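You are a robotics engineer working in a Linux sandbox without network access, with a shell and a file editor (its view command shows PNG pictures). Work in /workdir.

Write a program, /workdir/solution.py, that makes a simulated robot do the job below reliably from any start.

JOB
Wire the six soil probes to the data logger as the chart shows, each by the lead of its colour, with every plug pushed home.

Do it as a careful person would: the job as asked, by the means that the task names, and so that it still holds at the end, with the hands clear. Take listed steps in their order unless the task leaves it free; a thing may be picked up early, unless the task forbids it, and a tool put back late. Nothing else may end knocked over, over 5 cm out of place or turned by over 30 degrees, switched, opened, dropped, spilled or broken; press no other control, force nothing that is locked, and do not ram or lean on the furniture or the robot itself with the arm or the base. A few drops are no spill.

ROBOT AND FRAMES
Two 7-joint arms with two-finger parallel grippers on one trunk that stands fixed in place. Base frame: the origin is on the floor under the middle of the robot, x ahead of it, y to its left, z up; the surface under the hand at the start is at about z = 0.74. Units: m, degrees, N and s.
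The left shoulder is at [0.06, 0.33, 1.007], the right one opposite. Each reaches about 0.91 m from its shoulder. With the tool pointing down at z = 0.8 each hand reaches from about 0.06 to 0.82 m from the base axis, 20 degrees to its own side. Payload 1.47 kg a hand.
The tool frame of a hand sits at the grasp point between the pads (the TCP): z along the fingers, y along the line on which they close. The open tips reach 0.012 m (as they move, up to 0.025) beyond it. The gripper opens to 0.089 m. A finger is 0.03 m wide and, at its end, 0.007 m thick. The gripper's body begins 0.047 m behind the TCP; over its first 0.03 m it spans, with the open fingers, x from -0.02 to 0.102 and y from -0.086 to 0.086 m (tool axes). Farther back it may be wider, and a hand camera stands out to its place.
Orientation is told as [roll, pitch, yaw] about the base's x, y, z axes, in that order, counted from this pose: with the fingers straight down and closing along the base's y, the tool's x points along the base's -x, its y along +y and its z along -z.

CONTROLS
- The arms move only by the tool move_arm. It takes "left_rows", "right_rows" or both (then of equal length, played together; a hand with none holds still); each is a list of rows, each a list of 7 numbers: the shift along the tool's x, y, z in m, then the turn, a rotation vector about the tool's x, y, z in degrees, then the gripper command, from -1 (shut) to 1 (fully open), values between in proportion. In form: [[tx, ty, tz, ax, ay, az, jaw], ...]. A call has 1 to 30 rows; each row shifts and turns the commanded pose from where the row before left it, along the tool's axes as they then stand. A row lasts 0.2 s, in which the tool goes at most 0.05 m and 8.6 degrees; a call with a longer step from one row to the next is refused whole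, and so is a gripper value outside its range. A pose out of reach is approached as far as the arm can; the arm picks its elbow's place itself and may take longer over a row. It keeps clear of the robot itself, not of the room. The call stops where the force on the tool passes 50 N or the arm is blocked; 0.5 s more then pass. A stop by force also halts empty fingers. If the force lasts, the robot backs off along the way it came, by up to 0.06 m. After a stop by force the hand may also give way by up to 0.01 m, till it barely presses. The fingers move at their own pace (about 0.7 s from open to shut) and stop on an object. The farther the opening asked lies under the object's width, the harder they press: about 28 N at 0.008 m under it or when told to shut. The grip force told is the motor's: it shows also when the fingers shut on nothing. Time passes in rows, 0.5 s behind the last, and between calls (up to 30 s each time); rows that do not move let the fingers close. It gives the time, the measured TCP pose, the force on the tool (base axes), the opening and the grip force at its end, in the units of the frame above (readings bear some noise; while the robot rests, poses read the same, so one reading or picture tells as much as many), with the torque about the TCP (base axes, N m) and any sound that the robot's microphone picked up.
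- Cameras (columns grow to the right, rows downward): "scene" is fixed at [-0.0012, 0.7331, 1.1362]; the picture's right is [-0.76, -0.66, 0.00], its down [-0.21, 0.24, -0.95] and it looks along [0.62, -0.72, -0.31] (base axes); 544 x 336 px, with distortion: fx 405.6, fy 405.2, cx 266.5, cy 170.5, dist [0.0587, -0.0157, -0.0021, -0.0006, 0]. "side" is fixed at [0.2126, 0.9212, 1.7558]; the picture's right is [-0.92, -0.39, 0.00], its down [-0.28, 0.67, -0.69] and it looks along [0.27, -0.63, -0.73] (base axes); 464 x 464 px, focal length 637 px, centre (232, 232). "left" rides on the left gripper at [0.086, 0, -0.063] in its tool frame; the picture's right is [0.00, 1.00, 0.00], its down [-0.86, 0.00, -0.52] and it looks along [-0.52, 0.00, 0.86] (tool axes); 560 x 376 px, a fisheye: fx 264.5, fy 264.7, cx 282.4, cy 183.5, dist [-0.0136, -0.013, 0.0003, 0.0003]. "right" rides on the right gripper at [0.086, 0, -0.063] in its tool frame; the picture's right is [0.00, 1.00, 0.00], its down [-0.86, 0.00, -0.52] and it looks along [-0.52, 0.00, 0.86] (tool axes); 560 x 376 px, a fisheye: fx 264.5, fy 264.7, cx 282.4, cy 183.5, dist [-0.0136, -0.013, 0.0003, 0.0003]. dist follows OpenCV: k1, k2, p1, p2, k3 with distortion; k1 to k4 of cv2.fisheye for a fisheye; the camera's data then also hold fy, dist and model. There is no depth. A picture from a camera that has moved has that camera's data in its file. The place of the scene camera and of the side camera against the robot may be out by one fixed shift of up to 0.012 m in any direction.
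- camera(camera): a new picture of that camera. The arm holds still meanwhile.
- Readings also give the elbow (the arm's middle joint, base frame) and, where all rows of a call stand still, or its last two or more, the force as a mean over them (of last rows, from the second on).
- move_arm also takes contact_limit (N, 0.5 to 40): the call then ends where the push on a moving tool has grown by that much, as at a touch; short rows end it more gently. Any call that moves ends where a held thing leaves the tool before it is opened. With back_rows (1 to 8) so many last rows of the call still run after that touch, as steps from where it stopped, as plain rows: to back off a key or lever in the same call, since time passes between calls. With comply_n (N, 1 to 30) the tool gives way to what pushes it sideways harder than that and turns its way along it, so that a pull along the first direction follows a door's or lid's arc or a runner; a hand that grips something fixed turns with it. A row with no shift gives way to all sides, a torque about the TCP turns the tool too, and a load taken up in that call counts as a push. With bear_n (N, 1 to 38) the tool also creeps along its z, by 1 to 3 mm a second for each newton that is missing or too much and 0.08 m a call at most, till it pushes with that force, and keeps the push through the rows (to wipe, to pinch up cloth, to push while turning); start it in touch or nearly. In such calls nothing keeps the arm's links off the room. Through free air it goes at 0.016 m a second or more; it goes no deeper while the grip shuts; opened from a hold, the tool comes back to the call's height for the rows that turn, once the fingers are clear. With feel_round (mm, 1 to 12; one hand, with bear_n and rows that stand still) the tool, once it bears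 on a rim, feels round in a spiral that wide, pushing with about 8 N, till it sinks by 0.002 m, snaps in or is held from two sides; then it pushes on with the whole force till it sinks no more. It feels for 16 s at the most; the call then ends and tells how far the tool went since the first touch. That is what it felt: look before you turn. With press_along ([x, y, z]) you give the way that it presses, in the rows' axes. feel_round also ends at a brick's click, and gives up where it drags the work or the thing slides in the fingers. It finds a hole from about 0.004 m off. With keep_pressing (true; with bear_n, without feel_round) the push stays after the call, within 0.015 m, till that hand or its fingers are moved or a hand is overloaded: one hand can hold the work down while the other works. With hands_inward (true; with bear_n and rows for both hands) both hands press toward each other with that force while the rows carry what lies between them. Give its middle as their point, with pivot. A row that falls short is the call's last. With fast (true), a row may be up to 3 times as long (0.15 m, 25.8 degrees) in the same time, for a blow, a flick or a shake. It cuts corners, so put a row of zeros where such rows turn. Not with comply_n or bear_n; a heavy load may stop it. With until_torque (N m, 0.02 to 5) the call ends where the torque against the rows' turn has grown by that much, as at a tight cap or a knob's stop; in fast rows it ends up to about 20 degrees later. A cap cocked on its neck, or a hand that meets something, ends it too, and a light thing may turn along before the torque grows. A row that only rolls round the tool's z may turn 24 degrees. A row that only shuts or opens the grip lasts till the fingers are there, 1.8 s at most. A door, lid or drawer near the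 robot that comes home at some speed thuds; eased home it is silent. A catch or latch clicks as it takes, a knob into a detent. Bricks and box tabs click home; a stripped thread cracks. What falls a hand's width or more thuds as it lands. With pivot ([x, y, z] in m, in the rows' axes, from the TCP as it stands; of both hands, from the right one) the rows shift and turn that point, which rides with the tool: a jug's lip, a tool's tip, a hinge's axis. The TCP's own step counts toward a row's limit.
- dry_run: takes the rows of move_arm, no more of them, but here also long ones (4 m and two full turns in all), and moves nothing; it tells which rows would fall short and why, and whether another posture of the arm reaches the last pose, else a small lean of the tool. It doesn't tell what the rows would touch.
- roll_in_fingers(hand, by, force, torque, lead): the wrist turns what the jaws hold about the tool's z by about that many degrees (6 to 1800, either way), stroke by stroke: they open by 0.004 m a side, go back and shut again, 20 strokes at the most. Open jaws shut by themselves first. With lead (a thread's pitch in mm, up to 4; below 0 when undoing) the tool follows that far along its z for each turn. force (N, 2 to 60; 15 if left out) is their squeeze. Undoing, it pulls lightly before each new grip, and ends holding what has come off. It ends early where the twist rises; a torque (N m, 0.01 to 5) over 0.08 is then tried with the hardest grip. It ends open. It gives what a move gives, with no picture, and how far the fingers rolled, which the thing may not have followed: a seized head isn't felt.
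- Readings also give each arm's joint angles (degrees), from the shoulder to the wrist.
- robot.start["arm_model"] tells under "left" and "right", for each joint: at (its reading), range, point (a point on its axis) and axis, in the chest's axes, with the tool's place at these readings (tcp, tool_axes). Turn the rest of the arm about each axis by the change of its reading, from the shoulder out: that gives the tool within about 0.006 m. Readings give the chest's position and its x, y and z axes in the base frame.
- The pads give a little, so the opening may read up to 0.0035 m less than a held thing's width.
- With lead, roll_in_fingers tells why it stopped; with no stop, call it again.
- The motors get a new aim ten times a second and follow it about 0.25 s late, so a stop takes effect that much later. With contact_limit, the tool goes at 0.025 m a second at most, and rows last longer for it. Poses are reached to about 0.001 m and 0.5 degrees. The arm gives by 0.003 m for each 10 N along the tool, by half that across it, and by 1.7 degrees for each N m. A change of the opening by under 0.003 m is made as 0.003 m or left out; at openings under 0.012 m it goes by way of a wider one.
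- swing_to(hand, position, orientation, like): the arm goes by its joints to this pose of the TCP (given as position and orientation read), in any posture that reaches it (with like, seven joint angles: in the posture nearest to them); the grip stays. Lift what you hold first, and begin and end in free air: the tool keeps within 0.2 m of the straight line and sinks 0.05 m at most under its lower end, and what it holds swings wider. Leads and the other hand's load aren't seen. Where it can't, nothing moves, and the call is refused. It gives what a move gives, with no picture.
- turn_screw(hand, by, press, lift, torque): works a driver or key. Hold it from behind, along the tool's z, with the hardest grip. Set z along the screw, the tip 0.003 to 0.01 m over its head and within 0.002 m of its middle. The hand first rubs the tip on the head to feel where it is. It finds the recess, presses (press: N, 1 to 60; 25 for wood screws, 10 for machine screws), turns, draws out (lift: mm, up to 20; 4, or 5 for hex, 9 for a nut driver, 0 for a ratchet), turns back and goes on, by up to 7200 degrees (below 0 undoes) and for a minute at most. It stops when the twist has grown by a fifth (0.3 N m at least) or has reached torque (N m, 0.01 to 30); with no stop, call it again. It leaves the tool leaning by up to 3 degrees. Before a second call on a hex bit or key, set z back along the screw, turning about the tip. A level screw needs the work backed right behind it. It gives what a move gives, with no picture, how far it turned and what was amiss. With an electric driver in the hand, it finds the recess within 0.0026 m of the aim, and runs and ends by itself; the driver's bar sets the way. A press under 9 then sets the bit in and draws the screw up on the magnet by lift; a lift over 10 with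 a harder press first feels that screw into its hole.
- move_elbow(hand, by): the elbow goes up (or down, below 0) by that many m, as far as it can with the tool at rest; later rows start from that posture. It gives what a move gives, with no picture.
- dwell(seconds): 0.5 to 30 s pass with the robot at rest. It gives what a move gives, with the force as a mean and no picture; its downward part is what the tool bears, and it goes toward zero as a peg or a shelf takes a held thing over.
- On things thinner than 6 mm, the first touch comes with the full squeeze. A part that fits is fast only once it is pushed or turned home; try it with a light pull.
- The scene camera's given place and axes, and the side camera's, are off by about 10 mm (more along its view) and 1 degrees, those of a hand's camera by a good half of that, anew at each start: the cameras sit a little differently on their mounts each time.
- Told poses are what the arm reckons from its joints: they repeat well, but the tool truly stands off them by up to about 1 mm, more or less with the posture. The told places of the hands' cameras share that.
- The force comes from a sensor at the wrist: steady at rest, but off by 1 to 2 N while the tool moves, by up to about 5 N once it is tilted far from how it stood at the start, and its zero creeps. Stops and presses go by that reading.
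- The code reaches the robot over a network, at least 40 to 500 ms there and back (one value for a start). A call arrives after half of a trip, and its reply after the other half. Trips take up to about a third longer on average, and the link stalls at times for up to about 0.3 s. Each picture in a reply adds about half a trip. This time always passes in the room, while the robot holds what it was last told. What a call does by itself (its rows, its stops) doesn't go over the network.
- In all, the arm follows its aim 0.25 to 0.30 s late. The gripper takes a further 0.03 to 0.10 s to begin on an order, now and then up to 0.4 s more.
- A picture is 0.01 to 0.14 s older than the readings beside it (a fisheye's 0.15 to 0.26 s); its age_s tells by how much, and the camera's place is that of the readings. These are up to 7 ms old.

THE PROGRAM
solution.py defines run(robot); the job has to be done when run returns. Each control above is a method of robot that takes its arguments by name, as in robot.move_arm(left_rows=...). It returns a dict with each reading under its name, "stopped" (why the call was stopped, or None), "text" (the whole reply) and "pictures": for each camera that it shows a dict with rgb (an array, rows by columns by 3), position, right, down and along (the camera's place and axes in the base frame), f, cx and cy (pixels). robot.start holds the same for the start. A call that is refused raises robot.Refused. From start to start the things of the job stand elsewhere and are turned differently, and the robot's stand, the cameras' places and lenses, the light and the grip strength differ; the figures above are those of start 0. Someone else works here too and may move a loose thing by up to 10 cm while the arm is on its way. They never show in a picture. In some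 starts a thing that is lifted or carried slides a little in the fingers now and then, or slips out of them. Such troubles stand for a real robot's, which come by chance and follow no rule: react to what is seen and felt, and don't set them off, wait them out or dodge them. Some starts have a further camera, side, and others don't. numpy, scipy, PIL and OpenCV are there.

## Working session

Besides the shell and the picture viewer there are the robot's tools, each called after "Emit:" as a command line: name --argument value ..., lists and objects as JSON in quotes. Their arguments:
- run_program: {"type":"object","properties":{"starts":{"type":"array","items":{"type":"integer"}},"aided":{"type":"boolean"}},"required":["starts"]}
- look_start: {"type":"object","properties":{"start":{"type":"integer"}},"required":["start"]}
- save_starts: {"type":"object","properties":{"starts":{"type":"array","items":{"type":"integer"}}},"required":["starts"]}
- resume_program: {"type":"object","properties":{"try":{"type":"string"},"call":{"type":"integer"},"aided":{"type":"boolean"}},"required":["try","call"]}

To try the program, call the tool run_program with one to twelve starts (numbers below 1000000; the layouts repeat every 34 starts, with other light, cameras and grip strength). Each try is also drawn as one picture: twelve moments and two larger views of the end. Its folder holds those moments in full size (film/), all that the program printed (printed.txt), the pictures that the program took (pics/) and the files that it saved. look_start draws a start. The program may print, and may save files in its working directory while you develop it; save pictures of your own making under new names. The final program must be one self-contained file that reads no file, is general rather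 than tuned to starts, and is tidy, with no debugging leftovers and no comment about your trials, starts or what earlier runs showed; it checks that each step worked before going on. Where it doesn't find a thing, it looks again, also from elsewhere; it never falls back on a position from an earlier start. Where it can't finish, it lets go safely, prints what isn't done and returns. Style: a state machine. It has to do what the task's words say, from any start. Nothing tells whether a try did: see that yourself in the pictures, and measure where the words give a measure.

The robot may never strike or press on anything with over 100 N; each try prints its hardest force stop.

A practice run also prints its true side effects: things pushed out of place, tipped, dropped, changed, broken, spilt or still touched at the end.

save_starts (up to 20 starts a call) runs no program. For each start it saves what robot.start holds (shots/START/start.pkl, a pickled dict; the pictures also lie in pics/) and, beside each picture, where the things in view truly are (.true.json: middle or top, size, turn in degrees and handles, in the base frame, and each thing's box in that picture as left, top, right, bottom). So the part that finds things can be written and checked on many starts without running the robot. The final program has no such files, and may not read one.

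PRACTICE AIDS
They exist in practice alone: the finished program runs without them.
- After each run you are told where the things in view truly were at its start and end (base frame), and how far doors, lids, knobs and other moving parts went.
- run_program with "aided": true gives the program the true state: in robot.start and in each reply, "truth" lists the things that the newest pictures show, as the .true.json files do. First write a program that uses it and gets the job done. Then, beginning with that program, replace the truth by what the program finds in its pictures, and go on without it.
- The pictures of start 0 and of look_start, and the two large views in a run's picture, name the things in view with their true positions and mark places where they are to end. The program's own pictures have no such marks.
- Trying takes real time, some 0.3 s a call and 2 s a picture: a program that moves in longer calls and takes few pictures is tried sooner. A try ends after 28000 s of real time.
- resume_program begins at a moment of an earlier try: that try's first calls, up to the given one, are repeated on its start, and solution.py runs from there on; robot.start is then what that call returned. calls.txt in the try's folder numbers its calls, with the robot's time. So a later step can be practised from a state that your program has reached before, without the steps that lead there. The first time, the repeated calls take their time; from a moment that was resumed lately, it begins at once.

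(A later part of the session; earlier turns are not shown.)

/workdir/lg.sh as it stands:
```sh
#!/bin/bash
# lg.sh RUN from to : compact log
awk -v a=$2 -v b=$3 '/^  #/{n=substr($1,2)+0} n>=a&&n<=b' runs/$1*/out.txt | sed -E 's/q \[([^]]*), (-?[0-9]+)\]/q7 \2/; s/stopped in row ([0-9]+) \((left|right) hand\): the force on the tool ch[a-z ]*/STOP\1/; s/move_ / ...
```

Emit:
run_program --starts '[1,12,4,7,13,17,18,19,21,22,23,24]'

```text
start 1: the program ran to its end; ended at 1512 s after 689 calls; force stops 0; side effects: none; picture: runs/069_start1/film.png
truly, at the start (base frame, m): probe lead middle [0.305, 0.198, 0.742]; probe plug middle [0.317, 0.038, 0.746], turned -169.0 degrees; probe plug middle [0.355, 0.045, 0.746], turned -169.0 degrees; probe lead middle [0.453, 0.228, 0.743]; probe plug middle [0.404, 0.073, 0.747], turned -136.0 degrees; probe plug middle [0.446, 0.068, 0.747], turned -34.0 degrees; probe lead middle [0.406, 0.137, 0.743]; probe plug middle [0.465, -0.016, 0.746], turned -161.0 degrees; probe plug middle [0.496, 0.01, 0.746], turned 32.0 degrees; probe lead middle [0.369, -0.243, 0.744]; probe plug middle [0.318, -0.088, 0.746], turned -164.0 degrees; probe plug middle [0.354, -0.085, 0.746], turned -176.0 degrees; probe lead middle [0.381, -0.234, 0.744]; probe plug middle [0.41, -0.076, 0.746], turned 156.0 degrees; probe plug middle [0.448, -0.088, 0.746], turned 165.0 degrees; probe lead middle [0.553, -0.288, 0.742]
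truly, at the end (base frame, m): probe lead middle [0.448, 0.148, 0.76]; probe plug middle [0.571, 0.292, 0.785], turned -85.0 degrees; probe plug middle [0.572, 0.018, 0.785], turned -149.0 degrees; probe lead middle [0.424, 0.144, 0.758]; probe plug middle [0.572, 0.063, 0.785], turned 80.0 degrees; probe plug middle [0.58, 0.223, 0.785], turned -87.0 degrees; probe lead middle [0.436, 0.065, 0.757]; probe plug middle [0.571, -0.072, 0.785], turned -93.0 degrees; probe plug middle [0.589, 0.153, 0.785], turned 100.0 degrees; probe lead middle [0.482, -0.226, 0.763]; probe plug middle [0.567, -0.262, 0.785], turned 98.0 degrees; probe plug middle [0.571, -0.027, 0.785], turned 92.0 degrees; probe lead middle [0.441, -0.281, 0.76]; probe plug middle [0.576, -0.331, 0.785], turned -75.0 degrees; probe plug middle [0.572, -0.162, 0.785], turned -87.0 degrees; probe lead middle [0.526, -0.298, 0.758]
GRIP: the fingers don't get the purple plug alone
GRIP: the yellow plug is not held well enough to be pushed
 0 not done 690 calls 1363 s

start 12: the program ran to its end; ended at 1209 s after 541 calls; force stops 0; side effects: none; picture: runs/069_start12/film.png
truly, at the start (base frame, m): probe lead middle [0.394, 0.275, 0.737]; probe plug middle [0.416, 0.115, 0.746], turned -164.0 degrees; probe plug middle [0.453, 0.126, 0.746], turned -162.0 degrees; probe lead middle [0.448, 0.173, 0.743]; probe plug middle [0.493, 0.019, 0.746], turned -155.0 degrees; probe plug middle [0.53, 0.035, 0.746], turned -153.0 degrees; probe lead middle [0.617, 0.233, 0.742]; probe plug middle [0.575, 0.078, 0.746], turned 162.0 degrees; probe plug middle [0.613, 0.073, 0.746], turned 2.0 degrees; probe lead middle [0.472, -0.271, 0.742]; probe plug middle [0.438, -0.114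, 0.746], turned 12.0 degrees; probe plug middle [0.476, -0.111, 0.746], turned 178.0 degrees; probe lead middle [0.569, -0.269, 0.742]; probe plug middle [0.514, -0.118, 0.746], turned 38.0 degrees; probe plug middle [0.551, -0.109, 0.746], turned 162.0 degrees; probe lead middle [0.585, -0.173, 0.745]
truly, at the end (base frame, m): probe lead middle [0.537, 0.19, 0.759]; probe plug middle [0.654, 0.333, 0.785], turned -83.0 degrees; probe plug middle [0.664, 0.061, 0.785], turned -96.0 degrees; probe lead middle [0.51, 0.178, 0.759]; probe plug middle [0.665, 0.106, 0.785], turned 169.0 degrees; probe plug middle [0.662, 0.264, 0.785], turned -85.0 degrees; probe lead middle [0.524, 0.114, 0.758]; probe plug middle [0.661, -0.029, 0.785], turned 88.0 degrees; probe plug middle [0.671, 0.194, 0.785], turned 99.0 degrees; probe lead middle [0.527, -0.093, 0.759]; probe plug middle [0.664, -0.209, 0.785], turned 77.0 degrees; probe plug middle [0.663, 0.016, 0.785], turned 86.0 degrees; probe lead middle [0.511, -0.188, 0.76]; probe plug middle [0.653, -0.278, 0.785], turned 26.0 degrees; probe plug middle [0.658, -0.119, 0.785], turned 88.0 degrees; probe lead middle [0.536, -0.203, 0.759]
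 0 not done 542 calls 1181 s

start 4: the program ran to its end; ended at 1372 s after 600 calls; force stops 0; side effects: none; picture: runs/069_start4/film.png
truly, at the start (base frame, m): probe lead middle [0.432, 0.302, 0.742]; probe plug middle [0.369, 0.154, 0.746], turned 154.0 degrees; probe plug middle [0.405, 0.143, 0.746], turned -6.0 degrees; probe lead middle [0.537, 0.274, 0.745]; probe plug middle [0.461, 0.134, 0.746], turned -17.0 degrees; probe plug middle [0.497, 0.119, 0.746], turned -21.0 degrees; probe lead middle [0.556, 0.37, 0.742]; probe plug middle [0.528, 0.212, 0.746], turned 143.0 degrees; probe plug middle [0.566, 0.21, 0.746], turned 5.0 degrees; probe lead middle [0.431, -0.147, 0.742]; probe plug middle [0.374, 0.003, 0.746], turned 16.0 degrees; probe plug middle [0.41, 0.012, 0.746], turned 179.0 degrees; probe lead middle [0.425, -0.193, 0.745]; probe plug middle [0.477, -0.04, 0.747], turned 167.0 degrees; probe plug middle [0.504, -0.059, 0.746], turned 162.0 degrees; probe lead middle [0.535, -0.099, 0.742]
truly, at the end (base frame, m): probe lead middle [0.483, 0.275, 0.761]; probe plug middle [0.58, 0.43, 0.785], turned 112.0 degrees; probe plug middle [0.613, 0.173, 0.785], turned -100.0 degrees; probe lead middle [0.461, 0.317, 0.757]; probe plug middle [0.616, 0.218, 0.785], turned -95.0 degrees; probe plug middle [0.592, 0.361, 0.785], turned 103.0 degrees; probe lead middle [0.47, 0.229, 0.758]; probe plug middle [0.606, 0.084, 0.785], turned 97.0 degrees; probe plug middle [0.602, 0.292, 0.785], turned 97.0 degrees; probe lead middle [0.472, 0.017, 0.758]; probe plug middle [0.596, -0.103, 0.785], turned -81.0 degrees; probe plug middle [0.61, 0.128, 0.785], turned -89.0 degrees; probe lead middle [0.457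, -0.086, 0.758]; probe plug middle [0.6, -0.173, 0.785], turned -72.0 degrees; probe plug middle [0.6, -0.007, 0.785], turned -92.0 degrees; probe lead middle [0.464, -0.099, 0.761]
GRIP: the fingers don't get the purple plug alone
 0 not done 601 calls 1257 s

start 7: the program ran to its end; ended at 1638 s after 660 calls; force stops 0; side effects: none; picture: runs/069_start7/film.png
truly, at the start (base frame, m): probe lead middle [0.457, 0.309, 0.742]; probe plug middle [0.445, 0.149, 0.746], turned 172.0 degrees; probe plug middle [0.483, 0.15, 0.746], turned 13.0 degrees; probe lead middle [0.565, 0.18, 0.742]; probe plug middle [0.508, 0.042, 0.746], turned 80.0 degrees; probe plug middle [0.539, 0.019, 0.746], turned -6.0 degrees; probe lead middle [0.618, 0.18, 0.742]; probe plug middle [0.588, 0.022, 0.746], turned 152.0 degrees; probe plug middle [0.626, 0.019, 0.746], turned 20.0 degrees; probe lead middle [0.488, -0.249, 0.742]; probe plug middle [0.422, -0.103, 0.746], turned 49.0 degrees; probe plug middle [0.458, -0.091, 0.746], turned 165.0 degrees; probe lead middle [0.548, -0.233, 0.742]; probe plug middle [0.5, -0.078, 0.746], turned 18.0 degrees; probe plug middle [0.537, -0.074, 0.746], turned 11.0 degrees; probe lead middle [0.617, -0.267, 0.744]
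truly, at the end (base frame, m): probe lead middle [0.516, 0.2, 0.76]; probe plug middle [0.636, 0.349, 0.785], turned 147.0 degrees; probe plug middle [0.641, 0.072, 0.785], turned 103.0 degrees; probe lead middle [0.52, 0.205, 0.758]; probe plug middle [0.635, 0.116, 0.785], turned 99.0 degrees; probe plug middle [0.651, 0.281, 0.785], turned 104.0 degrees; probe lead middle [0.571, 0.132, 0.764]; probe plug middle [0.652, -0.018, 0.785], turned -82.0 degrees; probe plug middle [0.666, 0.212, 0.785], turned 102.0 degrees; probe lead middle [0.532, -0.1, 0.757]; probe plug middle [0.685, -0.199, 0.785], turned 77.0 degrees; probe plug middle [0.647, 0.027, 0.785], turned -7.0 degrees; probe lead middle [0.543, -0.245, 0.762]; probe plug middle [0.678, -0.269, 0.785], turned -93.0 degrees; probe plug middle [0.66, -0.108, 0.785], turned 93.0 degrees; probe lead middle [0.515, -0.346, 0.754]
GRIP: the fingers don't get the yellow plug alone
 2 not done 661 calls 1373 s

start 13: the program ran to its end; ended at 1681 s after 754 calls; force stops 0; side effects: none; picture: runs/069_start13/film.png
truly, at the start (base frame, m): probe lead middle [0.405, 0.369, 0.74]; probe plug middle [0.439, 0.211, 0.746], turned -160.0 degrees; probe plug middle [0.475, 0.224, 0.746], turned -160.0 degrees; probe lead middle [0.565, 0.409, 0.742]; probe plug middle [0.53, 0.259, 0.746], turned 128.0 degrees; probe plug middle [0.566, 0.246, 0.746], turned -2.0 degrees; probe lead middle [0.608, 0.258, 0.742]; probe plug middle [0.55, 0.111, 0.746], turned 145.0 degrees; probe plug middle [0.585, 0.097, 0.746], turned -11.0 degrees; probe lead middle [0.478, -0.085, 0.742]; probe plug middle [0.434, 0.063, 0.746], turned 39.0 degrees; probe plug middle [0.469, 0.078, 0.746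], turned -174.0 degrees; probe lead middle [0.561, -0.205, 0.744]; probe plug middle [0.518, -0.05, 0.747], turned 10.0 degrees; probe plug middle [0.554, -0.045, 0.747], turned 4.0 degrees; probe lead middle [0.582, -0.173, 0.744]
truly, at the end (base frame, m): probe lead middle [0.517, 0.289, 0.758]; probe plug middle [0.634, 0.441, 0.785], turned -74.0 degrees; probe plug middle [0.655, 0.167, 0.785], turned 159.0 degrees; probe lead middle [0.494, 0.277, 0.752]; probe plug middle [0.621, 0.285, 0.747], turned 123.0 degrees; probe plug middle [0.655, 0.374, 0.785], turned -76.0 degrees; probe lead middle [0.6, 0.223, 0.757]; probe plug middle [0.649, 0.077, 0.785], turned 89.0 degrees; probe plug middle [0.675, 0.306, 0.785], turned 143.0 degrees; probe lead middle [0.541, -0.008, 0.76]; probe plug middle [0.695, -0.102, 0.785], turned 84.0 degrees; probe plug middle [0.653, 0.122, 0.785], turned -85.0 degrees; probe lead middle [0.531, -0.126, 0.756]; probe plug middle [0.646, -0.013, 0.785], turned -92.0 degrees; probe plug middle [0.689, -0.172, 0.785], turned -89.0 degrees; probe lead middle [0.556, -0.116, 0.76]
as stopped on its way
GRIP: the left arm was stopped on its way
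GRIP: the left arm was stopped on its way
GRIP: the left arm was stopped on its way
GRIP: the left arm was stopped on its way
GRIP: the left arm was stopped on its way
GRIP: the left arm was stopped on its way
GRIP: the left arm was stopped on its way
GRIP: the left arm was stopped on its way
GRIP: the left arm was stopped on its way
 1 not done 755 calls 1480 s

start 17: the program ran to its end; ended at 2119 s after 992 calls; force stops 0; side effects: none; picture: runs/069_start17/film.png
truly, at the start (base frame, m): probe lead middle [0.503, 0.333, 0.744]; probe plug middle [0.42, 0.195, 0.746], turned 164.0 degrees; probe plug middle [0.467, 0.174, 0.747], turned 165.0 degrees; probe lead middle [0.503, 0.215, 0.743]; probe plug middle [0.513, 0.055, 0.746], turned -169.0 degrees; probe plug middle [0.551, 0.061, 0.746], turned -170.0 degrees; probe lead middle [0.613, 0.324, 0.742]; probe plug middle [0.576, 0.167, 0.746], turned 164.0 degrees; probe plug middle [0.614, 0.163, 0.746], turned 4.0 degrees; probe lead middle [0.411, -0.231, 0.742]; probe plug middle [0.433, -0.071, 0.746], turned -14.0 degrees; probe plug middle [0.47, -0.081, 0.746], turned -15.0 degrees; probe lead middle [0.523, -0.234, 0.742]; probe plug middle [0.509, -0.074, 0.746], turned 5.0 degrees; probe plug middle [0.547, -0.075, 0.746], turned 171.0 degrees; probe lead middle [0.585, -0.201, 0.742]
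truly, at the end (base frame, m): probe lead middle [0.54, 0.252, 0.756]; probe plug middle [0.667, 0.385, 0.785], turned -86.0 degrees; probe plug middle [0.655, 0.119, 0.785], turned 94.0 degrees; probe lead middle [0.515, 0.238, 0.753]; probe plug middle [0.644, 0.163, 0.776], turned 174.0 degrees; probe plug middle [0.676, 0.316, 0.785], turned 99.0 degrees; probe lead middle [0.527, 0.147, 0.757]; probe plug middle [0.654, 0.029, 0.785], turned 91.0 degrees; probe plug middle [0.684, 0.246, 0.785], turned 99.0 degrees; probe lead middle [0.589, -0.077, 0.765]; probe plug middle [0.693, -0.139, 0.785], turned 74.0 degrees; probe plug middle [0.654, 0.074, 0.785], turned 91.0 degrees; probe lead middle [0.532, -0.239, 0.755]; probe plug middle [0.673, -0.206, 0.785], turned 75.0 degrees; probe plug middle [0.559, -0.085, 0.746], turned -179.0 degrees; probe lead middle [0.6, -0.196, 0.76]
ell short of its goal
PUSH: the yellow plug has slipped out of the fingers
PUSH: the yellow plug has slipped out of the fingers
GRIP: the left arm was stopped on its way
PUT_DOWN: the left arm was stopped on its way
GRIP: the hand with the purple plug is held back
GRIP: the right arm was stopped on its way
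GRIP: the left arm was stopped on its way
GRIP: the fingers don't get the purple plug alone
 3 not done 993 calls 1845 s

start 18: the program ran to its end; ended at 1187 s after 552 calls; force stops 0; side effects: none; picture: runs/069_start18/film.png
truly, at the start (base frame, m): probe lead middle [0.336, 0.215, 0.742]; probe plug middle [0.339, 0.054, 0.746], turned 178.0 degrees; probe plug middle [0.377, 0.06, 0.746], turned 18.0 degrees; probe lead middle [0.46, 0.357, 0.742]; probe plug middle [0.422, 0.201, 0.746], turned 154.0 degrees; probe plug middle [0.46, 0.197, 0.746], turned 13.0 degrees; probe lead middle [0.502, 0.259, 0.742]; probe plug middle [0.439, 0.114, 0.746], turned 146.0 degrees; probe plug middle [0.474, 0.099, 0.746], turned -15.0 degrees; probe lead middle [0.375, -0.2, 0.742]; probe plug middle [0.346, -0.042, 0.746], turned 37.0 degrees; probe plug middle [0.384, -0.039, 0.746], turned 148.0 degrees; probe lead middle [0.426, -0.151, 0.742]; probe plug middle [0.414, 0.004, 0.746], turned 164.0 degrees; probe plug middle [0.452, 0.01, 0.746], turned -11.0 degrees; probe lead middle [0.497, -0.24, 0.742]
truly, at the end (base frame, m): probe lead middle [0.429, 0.23, 0.761]; probe plug middle [0.542, 0.388, 0.785], turned 118.0 degrees; probe plug middle [0.557, 0.118, 0.785], turned 107.0 degrees; probe lead middle [0.406, 0.235, 0.757]; probe plug middle [0.549, 0.162, 0.785], turned 103.0 degrees; probe plug middle [0.565, 0.323, 0.785], turned 114.0 degrees; probe lead middle [0.432, 0.146, 0.762]; probe plug middle [0.569, 0.029, 0.785], turned 99.0 degrees; probe plug middle [0.588, 0.257, 0.785], turned 110.0 degrees; probe lead middle [0.439, -0.055, 0.759]; probe plug middle [0.583, -0.159, 0.785], turned -84.0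 degrees; probe plug middle [0.563, 0.074, 0.785], turned 93.0 degrees; probe lead middle [0.443, -0.116, 0.762]; probe plug middle [0.57, -0.228, 0.785], turned 75.0 degrees; probe plug middle [0.583, -0.06, 0.785], turned -80.0 degrees; probe lead middle [0.445, -0.15, 0.758]
PUSH: the yellow plug has slipped out of the fingers
 0 not done 553 calls 1130 s

start 19: the program ran to its end; ended at 1444 s after 672 calls; force stops 0; side effects: none; picture: runs/069_start19/film.png
truly, at the start (base frame, m): probe lead middle [0.415, 0.341, 0.743]; probe plug middle [0.392, 0.181, 0.746], turned 169.0 degrees; probe plug middle [0.43, 0.18, 0.746], turned 3.0 degrees; probe lead middle [0.442, 0.17, 0.742]; probe plug middle [0.44, 0.01, 0.746], turned 103.0 degrees; probe plug middle [0.477, 0.013, 0.746], turned 117.0 degrees; probe lead middle [0.579, 0.28, 0.742]; probe plug middle [0.528, 0.128, 0.746], turned 158.0 degrees; probe plug middle [0.566, 0.12, 0.746], turned -2.0 degrees; probe lead middle [0.467, -0.294, 0.744]; probe plug middle [0.391, -0.154, 0.746], turned 174.0 degrees; probe plug middle [0.425, -0.137, 0.746], turned -161.0 degrees; probe lead middle [0.448, -0.3, 0.744]; probe plug middle [0.474, -0.139, 0.747], turned -173.0 degrees; probe plug middle [0.51, -0.154, 0.746], turned 172.0 degrees; probe lead middle [0.561, -0.168, 0.742]
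truly, at the end (base frame, m): probe lead middle [0.507, 0.192, 0.759]; probe plug middle [0.628, 0.341, 0.785], turned 147.0 degrees; probe plug middle [0.633, 0.055, 0.785], turned 94.0 degrees; probe lead middle [0.49, 0.177, 0.757]; probe plug middle [0.634, 0.271, 0.785], turned -112.0 degrees; probe plug middle [0.631, 0.1, 0.785], turned -90.0 degrees; probe lead middle [0.519, 0.095, 0.761]; probe plug middle [0.64, 0.201, 0.785], turned 97.0 degrees; probe plug middle [0.637, -0.034, 0.785], turned 93.0 degrees; probe lead middle [0.555, -0.165, 0.776]; probe plug middle [0.63, -0.208, 0.785], turned 88.0 degrees; probe plug middle [0.635, 0.01, 0.785], turned 91.0 degrees; probe lead middle [0.489, -0.201, 0.761]; probe plug middle [0.63, -0.278, 0.785], turned 86.0 degrees; probe plug middle [0.64, -0.125, 0.785], turned -80.0 degrees; probe lead middle [0.512, -0.213, 0.757]
GRIP: the yellow plug is not held well enough to be pushed
REGRIP: the white plug has fallen off its socket
REGRIP: the white plug has fallen off its socket
 0 not done 673 calls 1435 s

start 21: the program ran to its end; ended at 1324 s after 597 calls; force stops 0; side effects: none; picture: runs/069_start21/film.png
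truly, at the start (base frame, m): probe lead middle [0.393, 0.256, 0.743]; probe plug middle [0.326, 0.107, 0.747], turned 88.0 degrees; probe plug middle [0.364, 0.101, 0.747], turned -17.0 degrees; probe lead middle [0.443, 0.278, 0.744]; probe plug middle [0.405, 0.123, 0.746], turned 164.0 degrees; probe plug middle [0.443, 0.118, 0.746], turned -180.0 degrees; probe lead middle [0.5, 0.3, 0.742]; probe plug middle [0.492, 0.141, 0.746], turned -173.0 degrees; probe plug middle [0.531, 0.142, 0.746], turned 27.0 degrees; probe lead middle [0.29, -0.135, 0.732]; probe plug middle [0.329, 0.02, 0.746], turned -24.0 degrees; probe plug middle [0.364, 0.005, 0.746], turned -24.0 degrees; probe lead middle [0.426, -0.246, 0.743]; probe plug middle [0.404, -0.086, 0.746], turned 28.0 degrees; probe plug middle [0.441, -0.086, 0.747], turned -123.0 degrees; probe lead middle [0.475, -0.121, 0.743]
truly, at the end (base frame, m): probe lead middle [0.429, 0.224, 0.774]; probe plug middle [0.551, 0.38, 0.785], turned -113.0 degrees; probe plug middle [0.57, 0.114, 0.785], turned -96.0 degrees; probe lead middle [0.417, 0.227, 0.758]; probe plug middle [0.552, 0.31, 0.785], turned -110.0 degrees; probe plug middle [0.57, 0.158, 0.785], turned -89.0 degrees; probe lead middle [0.414, 0.142, 0.758]; probe plug middle [0.571, 0.024, 0.785], turned 93.0 degrees; probe plug middle [0.553, 0.24, 0.785], turned 134.0 degrees; probe lead middle [0.424, -0.035, 0.757]; probe plug middle [0.546, -0.152, 0.785], turned -94.0 degrees; probe plug middle [0.57, 0.068, 0.785], turned -86.0 degrees; probe lead middle [0.416, -0.132, 0.756]; probe plug middle [0.541, -0.222, 0.785], turned -80.0 degrees; probe plug middle [0.572, -0.066, 0.785], turned -88.0 degrees; probe lead middle [0.489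, -0.19, 0.761]
GRIP: the fingers don't get the green plug alone
 0 not done 598 calls 1195 s

start 22: the program ran to its end; ended at 1281 s after 561 calls; force stops 0; side effects: none; picture: runs/069_start22/film.png
truly, at the start (base frame, m): probe lead middle [0.344, 0.364, 0.742]; probe plug middle [0.329, 0.204, 0.746], turned 171.0 degrees; probe plug middle [0.367, 0.204, 0.746], turned 11.0 degrees; probe lead middle [0.461, 0.261, 0.742]; probe plug middle [0.43, 0.103, 0.746], turned 166.0 degrees; probe plug middle [0.468, 0.1, 0.746], turned 6.0 degrees; probe lead middle [0.537, 0.372, 0.742]; probe plug middle [0.504, 0.214, 0.746], turned 165.0 degrees; probe plug middle [0.542, 0.211, 0.746], turned 5.0 degrees; probe lead middle [0.365, -0.09, 0.742]; probe plug middle [0.317, 0.064, 0.746], turned 18.0 degrees; probe plug middle [0.355, 0.071, 0.746], turned -177.0 degrees; probe lead middle [0.496, -0.147, 0.744]; probe plug middle [0.418, -0.006, 0.746], turned 20.0 degrees; probe plug middle [0.453, 0.008, 0.747], turned 0.0 degrees; probe lead middle [0.493, -0.103, 0.744]
truly, at the end (base frame, m): probe lead middle [0.47, 0.305, 0.759]; probe plug middle [0.595, 0.442, 0.785], turned 112.0 degrees; probe plug middle [0.593, 0.166, 0.785], turned 96.0 degrees; probe lead middle [0.442, 0.313, 0.756]; probe plug middle [0.592, 0.211, 0.785], turned -96.0 degrees; probe plug middle [0.591, 0.372, 0.785], turned -108.0 degrees; probe lead middle [0.444, 0.187, 0.757]; probe plug middle [0.594, 0.076, 0.785], turned 93.0 degrees; probe plug middle [0.587, 0.302, 0.785], turned 99.0 degrees; probe lead middle [0.449, -0.021, 0.761]; probe plug middle [0.544, -0.107, 0.785], turned -84.0 degrees; probe plug middle [0.593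, 0.121, 0.785], turned -83.0 degrees; probe lead middle [0.513, -0.148, 0.757]; probe plug middle [0.596, -0.014, 0.785], turned -87.0 degrees; probe plug middle [0.547, -0.176, 0.785], turned -91.0 degrees; probe lead middle [0.505, -0.147, 0.759]
 0 not done 562 calls 1171 s

start 23: the program ran to its end; ended at 1271 s after 593 calls; force stops 0; side effects: none; picture: runs/069_start23/film.png
truly, at the start (base frame, m): probe lead middle [0.48, 0.316, 0.742]; probe plug middle [0.422, 0.167, 0.746], turned 155.0 degrees; probe plug middle [0.459, 0.157, 0.746], turned -4.0 degrees; probe lead middle [0.549, 0.259, 0.742]; probe plug middle [0.523, 0.1, 0.746], turned 157.0 degrees; probe plug middle [0.561, 0.099, 0.746], turned 17.0 degrees; probe lead middle [0.613, 0.333, 0.742]; probe plug middle [0.578, 0.18, 0.746], turned 151.0 degrees; probe plug middle [0.614, 0.17, 0.746], turned -5.0 degrees; probe lead middle [0.411, -0.221, 0.742]; probe plug middle [0.434, -0.061, 0.746], turned -15.0 degrees; probe plug middle [0.471, -0.072, 0.746], turned -15.0 degrees; probe lead middle [0.497, -0.143, 0.742]; probe plug middle [0.517, 0.016, 0.746], turned 9.0 degrees; probe plug middle [0.554, 0.007, 0.746], turned 142.0 degrees; probe lead middle [0.614, -0.095, 0.742]
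truly, at the end (base frame, m): probe lead middle [0.523, 0.289, 0.759]; probe plug middle [0.64, 0.441, 0.785], turned 141.0 degrees; probe plug middle [0.653, 0.166, 0.785], turned 97.0 degrees; probe lead middle [0.497, 0.277, 0.761]; probe plug middle [0.648, 0.21, 0.785], turned 98.0 degrees; probe plug middle [0.651, 0.372, 0.785], turned -93.0 degrees; probe lead middle [0.552, 0.203, 0.768]; probe plug middle [0.663, 0.076, 0.785], turned -84.0 degrees; probe plug middle [0.661, 0.303, 0.785], turned 101.0 degrees; probe lead middle [0.578, -0.069, 0.768]; probe plug middle [0.657, -0.094, 0.785], turned 85.0 degrees; probe plug middle [0.658, 0.121, 0.785], turned 97.0 degrees; probe lead middle [0.592, -0.155, 0.762]; probe plug middle [0.658, -0.164, 0.785], turned 93.0 degrees; probe plug middle [0.673, -0.013, 0.785], turned -82.0 degrees; probe lead middle [0.601, -0.126, 0.764]
GRIP: the fingers don't get the purple plug alone
GRIP: the fingers don't get the purple plug alone
 0 not done 594 calls 1226 s

start 24: the program ran to its end; ended at 1731 s after 708 calls; force stops 0; side effects: none; picture: runs/069_start24/film.png
truly, at the start (base frame, m): probe lead middle [0.478, 0.267, 0.742]; probe plug middle [0.441, 0.11, 0.746], turned 163.0 degrees; probe plug middle [0.479, 0.106, 0.746], turned 4.0 degrees; probe lead middle [0.556, 0.275, 0.744]; probe plug middle [0.522, 0.116, 0.746], turned 176.0 degrees; probe plug middle [0.561, 0.116, 0.746], turned 177.0 degrees; probe lead middle [0.604, 0.309, 0.742]; probe plug middle [0.594, 0.15, 0.746], turned 1.0 degrees; probe plug middle [0.632, 0.15, 0.746], turned 171.0 degrees; probe lead middle [0.432, -0.247, 0.742]; probe plug middle [0.422, -0.087, 0.746], turned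 4.0 degrees; probe plug middle [0.46, -0.089, 0.746], turned 169.0 degrees; probe lead middle [0.515, -0.192, 0.742]; probe plug middle [0.505, -0.031, 0.746], turned 4.0 degrees; probe plug middle [0.543, -0.034, 0.746], turned 169.0 degrees; probe lead middle [0.626, -0.13, 0.742]
truly, at the end (base frame, m): probe lead middle [0.566, 0.261, 0.763]; probe plug middle [0.683, 0.403, 0.785], turned 94.0 degrees; probe plug middle [0.696, 0.118, 0.785], turned 90.0 degrees; probe lead middle [0.547, 0.244, 0.757]; probe plug middle [0.676, 0.333, 0.785], turned 114.0 degrees; probe plug middle [0.698, 0.163, 0.785], turned 92.0 degrees; probe lead middle [0.538, 0.139, 0.757]; probe plug middle [0.693, 0.028, 0.785], turned 93.0 degrees; probe plug middle [0.671, 0.263, 0.785], turned 90.0 degrees; probe lead middle [0.616, -0.089, 0.769]; probe plug middle [0.694, 0.073, 0.785], turned 91.0 degrees; probe plug middle [0.725, -0.156, 0.785], turned -110.0 degrees; probe lead middle [0.549, -0.139, 0.758]; probe plug middle [0.69, -0.062, 0.785], turned -88.0 degrees; probe plug middle [0.709, -0.225, 0.785], turned 71.0 degrees; probe lead middle [0.651, -0.159, 0.762]
REGRIP: the blue plug has fallen off its socket
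FEEL: the right arm was stopped on its way
FEEL: the right arm was stopped on its way
FEEL: the right arm was stopped on its way
 2 not done 709 calls 1748 s
```

```bash
cd /workdir; for r in 7 24; do echo "--- $r"; python sl.py 069_start$r | cut -c1-260; done
```

```text
--- 7
boxes [(0.663, 0.283, 12.3), (0.652, 0.009, 0.3), (0.689, -0.27, -7.2)]
45 red 0.446,0.150,-87 c0.02 >0.0 l-60 (7,0,9,0) d4.7(3.4|1) 8.2 11.0 SNAP 13.4
80 white 0.500,-0.079,100 c0.03 >2.1 r-60 (7,0,9,0) d6.3(3.5|3) 12.1 SNAP 16.4
111 purple 0.639,-0.109,81 c0.26 >2.2 r-60 RAKE
122 purple 0.590,-0.111,80 c0.31 >2.2 r-60 (0,-12,-32,-4) relay
145 purple 0.514,-0.122,105 c0.10 >2.2 r-60 (7,0,9,0) d6.9(2.2|2) 10.7 13.4 SNAP 15.3
177 green 0.626,0.022,-94 c0.26 >0.2 r-60 RAKE
189 green 0.580,0.020,-90 c0.30 >0.2 r-60 (0,0,-32,-6) relay
215 green 0.563,-0.044,-104 c0.04 >0.2 l-60 (7,0,9,0) r-14/12 d5.8(3.9|1) 9.4 10.0 SNAP 14.0 BOX0 +1 +1 +0.0
249 blue 0.422,-0.105,107 c0.12 >2.0 r-60 (12,0,9,0) r7/12 d7.0(3.4|2) 10.7 11.9 12.4 SNAP 15.2 BOX2 -1 +2 +0.4
283 yellow 0.525,0.021,-119 c0.23 >0.1 r-60 (0,0,-32,0) relay
307 yellow 0.485,-0.028,-121 c0.18 >0.1 l-60 (0,0,-5,-2) relay !318 GRIP: the fingers don't get the yellow plug alone
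325 yellow 0.485,-0.028,-123 c0.26 >0.1 l-60 (0,0,-32,0) relay
348 yellow 0.509,-0.075,-123 c0.03 >0.1 l-60 (7,0,9,0) d-0.7(0.1|-0) d0.6(-0.3|2) d-0.8(0.0|-0) d-0.8(0.1|-0) d-0.4(-0.0|-0) d3.3(3.6|-1) 7.6 9.8 SNAP 14.4
396 red 0.482,0.156,-84 c0.04 >1.1 r-25 (12,0,9,0) d6.1(3.5|1) 12.4 14.7 SNAP 17.8
432 yellow 0.500,0.030,-121 c0.05 >1.0 l-60 (7,0,9,0) r-7/12 d4.6(2.6|1) 9.1 10.1 SNAP 13.8
467 green 0.540,0.022,-101 c0.06 >1.3 r-25 (7,0,9,0) r-14/12 d5.8(3.2|5) SNAP 14.8
502 blue 0.457,-0.093,109 c0.01 >1.2 l10 (3,0,9,0) d4.6(2.8|-3) 10.8 SNAP 13.1
533 white 0.535,-0.146,85 c0.12 >1.5 l10 (7,0,9,0) r-7/12 d4.7(2.9|2) 7.0 9.2 10.0 11.5 12.8 14.6 15.9 REGRIP MOVED5 @-5.1 REGRIP @-5.1 12.7 16.1 REGRIP MOVED5 @-4.1 14.1 17.1 REGRIP MOVED6 @-3.7 13.8 17.7 REGRIP MOVED6 @-2.4 BOX1 +9 -3 +6.9 SEARCH SEARCH SEAR
--- 24
boxes [(0.689, 0.332, -5.2), (0.705, 0.05, -2.2), (0.683, -0.221, -15.2)]
45 blue 0.421,-0.088,87 c0.15 >2.0 r-60 (7,0,9,0) r26/12 d5.2(4.1|1) 10.6 15.7 REGRIP @-5.9 12.9 18.8 REGRIP MOVED12 @None !80 REGRIP: the blue plug has fallen off its socket BOX2 +11 -0 -4.4
88 red 0.444,0.111,-97 c0.01 >0.0 l-60 (7,0,9,0) d6.8(2.9|2) 10.9 SNAP 14.6
119 green 0.634,0.151,-86 c0.02 >0.2 l-60 (7,0,9,0) d4.4(4.3|1) 10.0 10.9 SNAP 14.5
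151 yellow 0.524,0.117,-94 c0.01 >0.1 l-60 (7,0,9,0) d4.9(4.3|3) SNAP 13.6
182 purple 0.639,0.029,92 c0.07 >2.2 r-60 (7,-7,9,0) r14/12 d4.7(3.5|1) 11.4 16.4 REGRIP MOVED5 @-4.0 15.1 REGRIP MOVED6 @-4.4 16.6 REGRIP MOVED4 @-4.1 15.3 REGRIP @-4.0 BOX2 +10 -5 +5.9
231 blue 0.477,-0.071,94 c0.07 >2.0 r-60 (7,0,9,0) r26/12 !252 FEEL: the right arm was stopped on its way
267 blue 0.591,-0.123,30 c0.15 >2.0 r-60 (7,0,9,0) r26/12 !289 FEEL: the right arm was stopped on its way
304 blue 0.563,-0.166,30 c0.15 >2.0 r-60 (7,0,9,0) r26/12 !325 FEEL: the right arm was stopped on its way
342 blue 0.462,-0.120,68 c0.07 >2.0 r-60 (7,0,9,0) r26/12 d4.4(3.2|1) 12.9 21.0 REGRIP MOVED11 @-6.1 BOX2 +8 -2 -2.5
375 white 0.543,-0.032,84 c0.07 >2.1 r-60 (7,0,9,0) r20/12 d6.2(3.2|4) 14.6 SNAP 24.0 MOVED9 BOX2 +8 +0 -1.0
409 green 0.597,0.157,-89 c0.15 >1.3 l10 (0,0,9,0) relay
435 green 0.536,0.088,-89 c0.08 >1.3 r-25 (12,0,9,0) r0/9 d5.0(2.9|1) 10.8 11.7 SNAP 16.0
471 purple 0.602,-0.072,95 c0.06 >1.4 l10 (7,-7,9,0) r-7/12 d3.6(4.2|1) 8.8 9.7 12.1 SNAP 14.2
505 white 0.503,-0.056,86 c0.05 >1.5 l10 (12,0,9,0) r-7/12 d-0.1(0.6|-0) d5.7(5.3|-5) 8.8 10.0 10.9 SNAP 14.3 BOX1 +2 +1 +0.3
542 blue 0.714,-0.119,50 c0.26 >1.2 l10 RAKE
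555 yellow 0.560,0.161,-80 c0.13 >1.0 l-60 (3,0,9,0) r0/6 d5.4(2.7|2) 9.8 10.6 10.9 11.0 11.3 11.4 11.5 11.9 REGRIP @-1.8 SNAP 15.8
598 red 0.481,0.197,-84 c0.06 >1.1 l-60 (12,0,9,0) r-7/12 d4.4(2.1|2) 9.7 10.4 11.5 SNAP 14.6
639 blue 0.655,-0.090,84 c0.16 >1.2 r-25 (0,-7,9,0) relay
667 blue 0.581,-0.012,85 c0.02 >1.2 l10 (3,0,9,0) d3.2(2.5|2) SNAP 12.9 INSPECT @-0.2 @1.0 @0.3 @0.6 @1.1 @1.2 @0.7 @0.9 @1.0 @-5.6 @-5.3 @1.4 FINISH !708 Not done: the blue plug is not home in its planter. !708 Not done: the purple plug is not home in its pla
```

```bash
cd /workdir && python sl.py 069_start13 | cut -c1-200 | head -24; python sl.py 069_start17 | cut -c1-330 | head -30; ./lg.sh 069_start24 66 80 160
```

```text
boxes [(0.666, 0.378, 17.0), (0.662, 0.099, -2.8), (0.698, -0.173, -4.0)]
45 red 0.438,0.213,-70 c0.02 >0.0 l-60 (7,0,9,0) d6.5(3.2|1) 9.7 SNAP 13.8
79 white 0.553,-0.046,94 c0.05 >2.1 r-60 (7,0,9,0) r7/12 d6.3(3.4|5) 14.0 SNAP 16.5
110 purple 0.629,-0.020,77 c0.26 >2.2 r-60 RAKE
121 purple 0.576,-0.017,85 c0.30 >2.2 r-60 (0,0,32,6) relay
144 purple 0.511,0.073,104 c0.23 >2.2 r-60 (0,0,-32,0) relay
167 purple 0.568,0.040,105 c0.03 >2.2 r-60 (7,0,9,0) d5.7(2.5|3) 11.4 SNAP 15.7 BOX2 +1 +1 -0.1
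198 blue 0.433,0.062,112 c0.06 >2.0 r-60 (7,0,9,0) r20/12 d6.6(4.2|2) 12.2 SNAP 19.2
232 yellow 0.566,0.247,-110 c0.11 >0.1 l-60 (7,0,9,0) !241 GRIP: the yellow plug is not held well enough to be pushed
257 yellow 0.518,0.182,-112 c0.17 >0.1 l-60 (12,0,9,-4) d6.0(2.7|1) 11.8 SNAP 15.8
288 green 0.587,0.099,-110 c0.03 >0.2 l-60 (7,0,9,0) r-7/12 d5.4(3.1|4) 10.6 SNAP 14.7
319 red 0.477,0.228,-82 c0.02 >1.1 l-60 (3,0,9,0) d5.6(3.6|1) 10.9 SNAP 14.9
350 green 0.547,0.116,-111 c0.06 >1.3 l-60 (7,0,9,0) r-14/12 d6.0(2.6|2) SNAP 14.4
382 blue 0.469,0.074,109 c0.02 >1.2 l10 (3,0,9,0) d5.6(3.4|5) 13.2 SNAP 15.6
415 purple 0.542,-0.019,90 c0.20 >1.4 l10 (0,0,-16,0) relay
438 purple 0.496,-0.076,116 c0.03 >1.4 l10 (3,0,9,0) d4.9(4.3|1) 10.0 10.6 SNAP 13.9
473 white 0.551,0.042,85 c0.01 >1.5 l10 (3,0,9,0) d4.8(2.9|4) 9.6 12.2 SNAP 14.5 BOX1 +1 +1 +0.1
506 yellow 0.618,0.283,32 c0.44 >1.0 l10 (3,0,9,0) r7/12 !513 GRIP: the fingers don't get the yellow plug alone
517 yellow 0.618,0.283,33 c0.64 >1.0 l10 (3,0,9,0) r7/12 !523 GRIP: the fingers don't get the yellow plug alone
529 yellow 0.617,0.283,32 c0.72 >1.0 l-60 (0,-20,-16,0) relay !533 GRIP: the left arm was stopped on its way
537 yellow 0.617,0.284,33 c0.72 >1.0 l-60 (0,-20,-16,0) relay !541 GRIP: the left arm was stopped on its way
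545 yellow 0.617,0.283,33 c0.72 >1.0 l-60 (0,-16,-16,0) relay !549 GRIP: the left arm was stopped on its way
553 yellow 0.617,0.284,32 c0.72 >1.0 l-60 (0,-20,-16,0) relay !557 GRIP: the left arm was stopped on its way
561 yellow 0.617,0.283,33 c0.72 >1.0 l-60 (0,-16,-16,0) relay !565 GRIP: the left arm was stopped on its way
boxes [(0.687, 0.318, 7.1), (0.656, 0.053, 2.5), (0.684, -0.209, -15.5)]
45 red 0.420,0.197,-107 c0.10 >0.0 l-60 (7,0,9,0) d4.9(4.9|-3) 8.9 SNAP 12.5
79 blue 0.431,-0.074,75 c0.07 >2.0 r-60 (12,0,9,0) r26/12 d2.4(0.4|-0) d2.1(0.2|-0) d2.3(0.1|-0) d3.4(0.1|2) d2.3(0.2|-0) d2.3(0.0|0) d2.3(0.1|-0) d2.6(0.3|0) !124 FEEL: the blue plug doesn't find its socket
139 blue 0.537,-0.005,46 c0.13 >2.0 r-60 (12,0,9,0) r26/12 d6.9(3.5|1) 13.0 14.9 SNAP 18.1
202 green 0.614,0.165,-96 c0.24 >0.2 r-25 (0,20,-16,0) relay
230 green 0.464,0.140,-103 c0.02 >0.2 l-60 (7,0,9,0) r-14/12 d5.6(4.9|1) 8.8 SNAP 13.1
261 yellow 0.550,0.074,-80 c0.03 >0.1 l-60 (7,0,9,0) d5.8(3.8|1) 9.6 10.4 SNAP 14.6
294 purple 0.620,-0.047,83 c0.19 >2.2 l-60 (0,-20,9,0) relay SLIP !308 PUT_DOWN: the purple plug has slipped out of the fingers
315 purple 0.602,-0.016,84 c0.25 >2.2 l-60 RAKE
328 purple 0.554,-0.022,102 c0.24 >2.2 r-60 (0,0,-32,2) relay
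353 purple 0.515,0.012,117 c0.13 >2.2 r-60 (7,0,9,2) r7/12 d6.0(3.9|4) 11.6 SNAP 16.2 BOX2 -2 -1 -0.5
384 white 0.508,-0.075,98 c0.51 >2.1 r-60 (0,0,32,-6) relay !390 GRIP: the fingers don't get the white plug alone
394 white 0.509,-0.075,97 c0.70 >2.1 r-60 (0,0,32,-6) relay !400 GRIP: the fingers don't get the white plug alone
404 white 0.508,-0.075,96 c0.80 >2.1 r-60 (12,0,9,-6) r14/12 !410 GRIP: the fingers don't get the white plug alone
416 white 0.508,-0.076,96 c0.88 >2.1 r-60 (0,0,-32,-6) relay !422 GRIP: the fingers don't get the white plug alone
426 white 0.508,-0.076,96 c0.94 >2.1 r-60 (0,0,32,-6) relay !432 GRIP: the fingers don't get the white plug alone
436 white 0.508,-0.076,97 c0.99 >2.1 r-60 (0,0,-5,-6) relay !442 GRIP: the fingers don't get the white plug alone
446 white 0.508,-0.076,97 c1.09 >2.1 r-60 (0,0,-32,-6) relay !452 GRIP: the fingers don't get the white plug alone
456 white 0.508,-0.076,97 c1.14 >2.1 r-60 (0,0,32,-6) relay !462 GRIP: the fingers don't get the white plug alone
466 white 0.506,-0.075,96 c1.17 >2.1 r-60 (0,12,-32,6) relay !473 GRIP: the fingers don't get the white plug alone
477 white 0.507,-0.075,96 c1.21 >2.1 r-60 (0,0,-5,-6) relay !483 GRIP: the fingers don't get the white plug alone
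487 white 0.507,-0.076,95 c1.35 >2.1 r-60 (12,0,9,-6) r14/12 !493 GRIP: the fingers don't get the white plug alone
499 white 0.506,-0.076,96 c1.41 >2.1 r-60 (0,0,32,6) relay !505 GRIP: the fingers don't get the white plug alone
509 blue 0.489,-0.050,99 c0.33 >1.2 r-60 (0,0,-32,0) relay
535 blue 0.489,0.017,97 c0.01 >1.2 l10 (3,0,9,0) d4.8(3.5|5) SNAP 14.2
568 green 0.572,0.150,-74 c0.07 >1.3 r-25 (7,7,9,0) r-7/12 d4.7(5.5|3) SNAP 14.2
599 white 0.507,-0.076,95 c0.87 >2.1 r-25 (0,0,-32,-6) relay
622 white 0.465,-0.084,95 c0.07 >2.1 r-60 (7,0,9,0) r20/12 d6.6(3.7|3) SNAP 16.1
657 red 0.469,0.225,-128 c0.14 >1.1 l-60 (7,0,9,0) r-14/12 !666 GRIP: the red plug is not held well enough to be pushed
682 red 0.557,0.208,-93 c0.14 >1.1 l-60 (7,0,9,0) r-14/12 d6.2(3.4|5) 9.6 10.1 10.5 11.7 12.5 SNAP 17.1
  #66 r 5 [0.6567 -0.152 0.8043] [26.4 -6.2 -18.1] q7 162 F [0.0 0.3 -0.4] gap 0.0128 t 166.9 
  #67 r 13 [0.6662 -0.1538 0.8038] [25.9 -5.9 -18.1] q7 163 F [-1.4 0.9 -0.4] gap 0.0128 t 170.5 >> STOP13
  #68 r 4 [0.6648 -0.1538 0.8042] [26.1 -5.7 -17.6] q7 162 F [-0.2 4.6 -2.1] gap 0.0128 t 172.1 
  depth 0.0051950865681255785 3.884982833383261 4.0985566913758005 1.3159912794462785
 == PUSH  (cpu 34)
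  #69 r 8 [0.6714 -0.1556 0.8037] [26.2 -5.9 -17.5] q7 161 F [-9.7 4.6 2.6] gap 0.0128 t 174.6 
  push 10.928344055531742 10.583853483688324 [-10.4863  -1.6177   3.    ]
  #70 r 8 [0.6763 -0.1564 0.8037] [26.1 -6.3 -17.7] q7 161 F [-5.9 4.8 1.8] gap 0.0128 t 177.0 
  push 11.678344055531742 15.691650638279885 [-6.8704 -2.8031  2.2   ]
 == REGRIP  (cpu 34)
  #71 r 1 [0.6763 -0.1564 0.8037] [26.3 -6.2 -17.7] q7 161 F [0.0 0.2 -0.3] gap 0.0216 t 179.1 
  #72 r 5 [0.6543 -0.1533 0.848] [25.9 -6.6 -18.2] q7 162 F [-0.1 0.4 -0.1] gap 0.0216 t 181.0 
  #73 camera right
  moved 0.0037345677712824097
  seen 2 0 -5.9 0.74
  #74 r 4 [0.672 -0.1523 0.7991] [26.3 -6.2 -19.2] q7 162 F [0.1 0.2 -0.2] gap 0.0216 t 185.0 
  #75 r 1 [0.672 -0.1523 0.7992] [26.3 -6.2 -19.2] q7 162 F [0.0 0.4 -0.3] gap 0.0128 t 186.2 
 == PUSH  (cpu 34)
  #76 r 8 [0.6777 -0.1519 0.799] [26.4 -6.0 -19.0] q7 162 F [-6.6 3.5 2.3] gap 0.0128 t 188.6 
  push 10.809795681141328 12.936391435055972 [-7.3548 -1.2988  2.5   ]
  #77 r 8 [0.6832 -0.1536 0.7988] [26.5 -6.3 -18.9] q7 161 F [-6.6 4.6 2.9] gap 0.0128 t 191.0 
  push 11.559795681141328 18.75708029286853 [-7.6618 -2.3551  3.1   ]
 == REGRIP  (cpu 34)
  #78 r 1 [0.6832 -0.1536 0.7989] [26.6 -6.2 -19.0] q7 161 F [0.1 0.3 -0.3] gap 0.0216 t 192.7 
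  #79 r 5 [0.6606 -0.1505 0.8424] [26.2 -6.6 -19.5] q7 162 F [-0.1 0.4 -0.3] gap 0.0216 t 194.6 
  #80 camera right
  moved 0.011736608320490127
  seen 2 0 None
REGRIP: the blue plug has fallen off its socket
 == RECOVER  (cpu 34)
```

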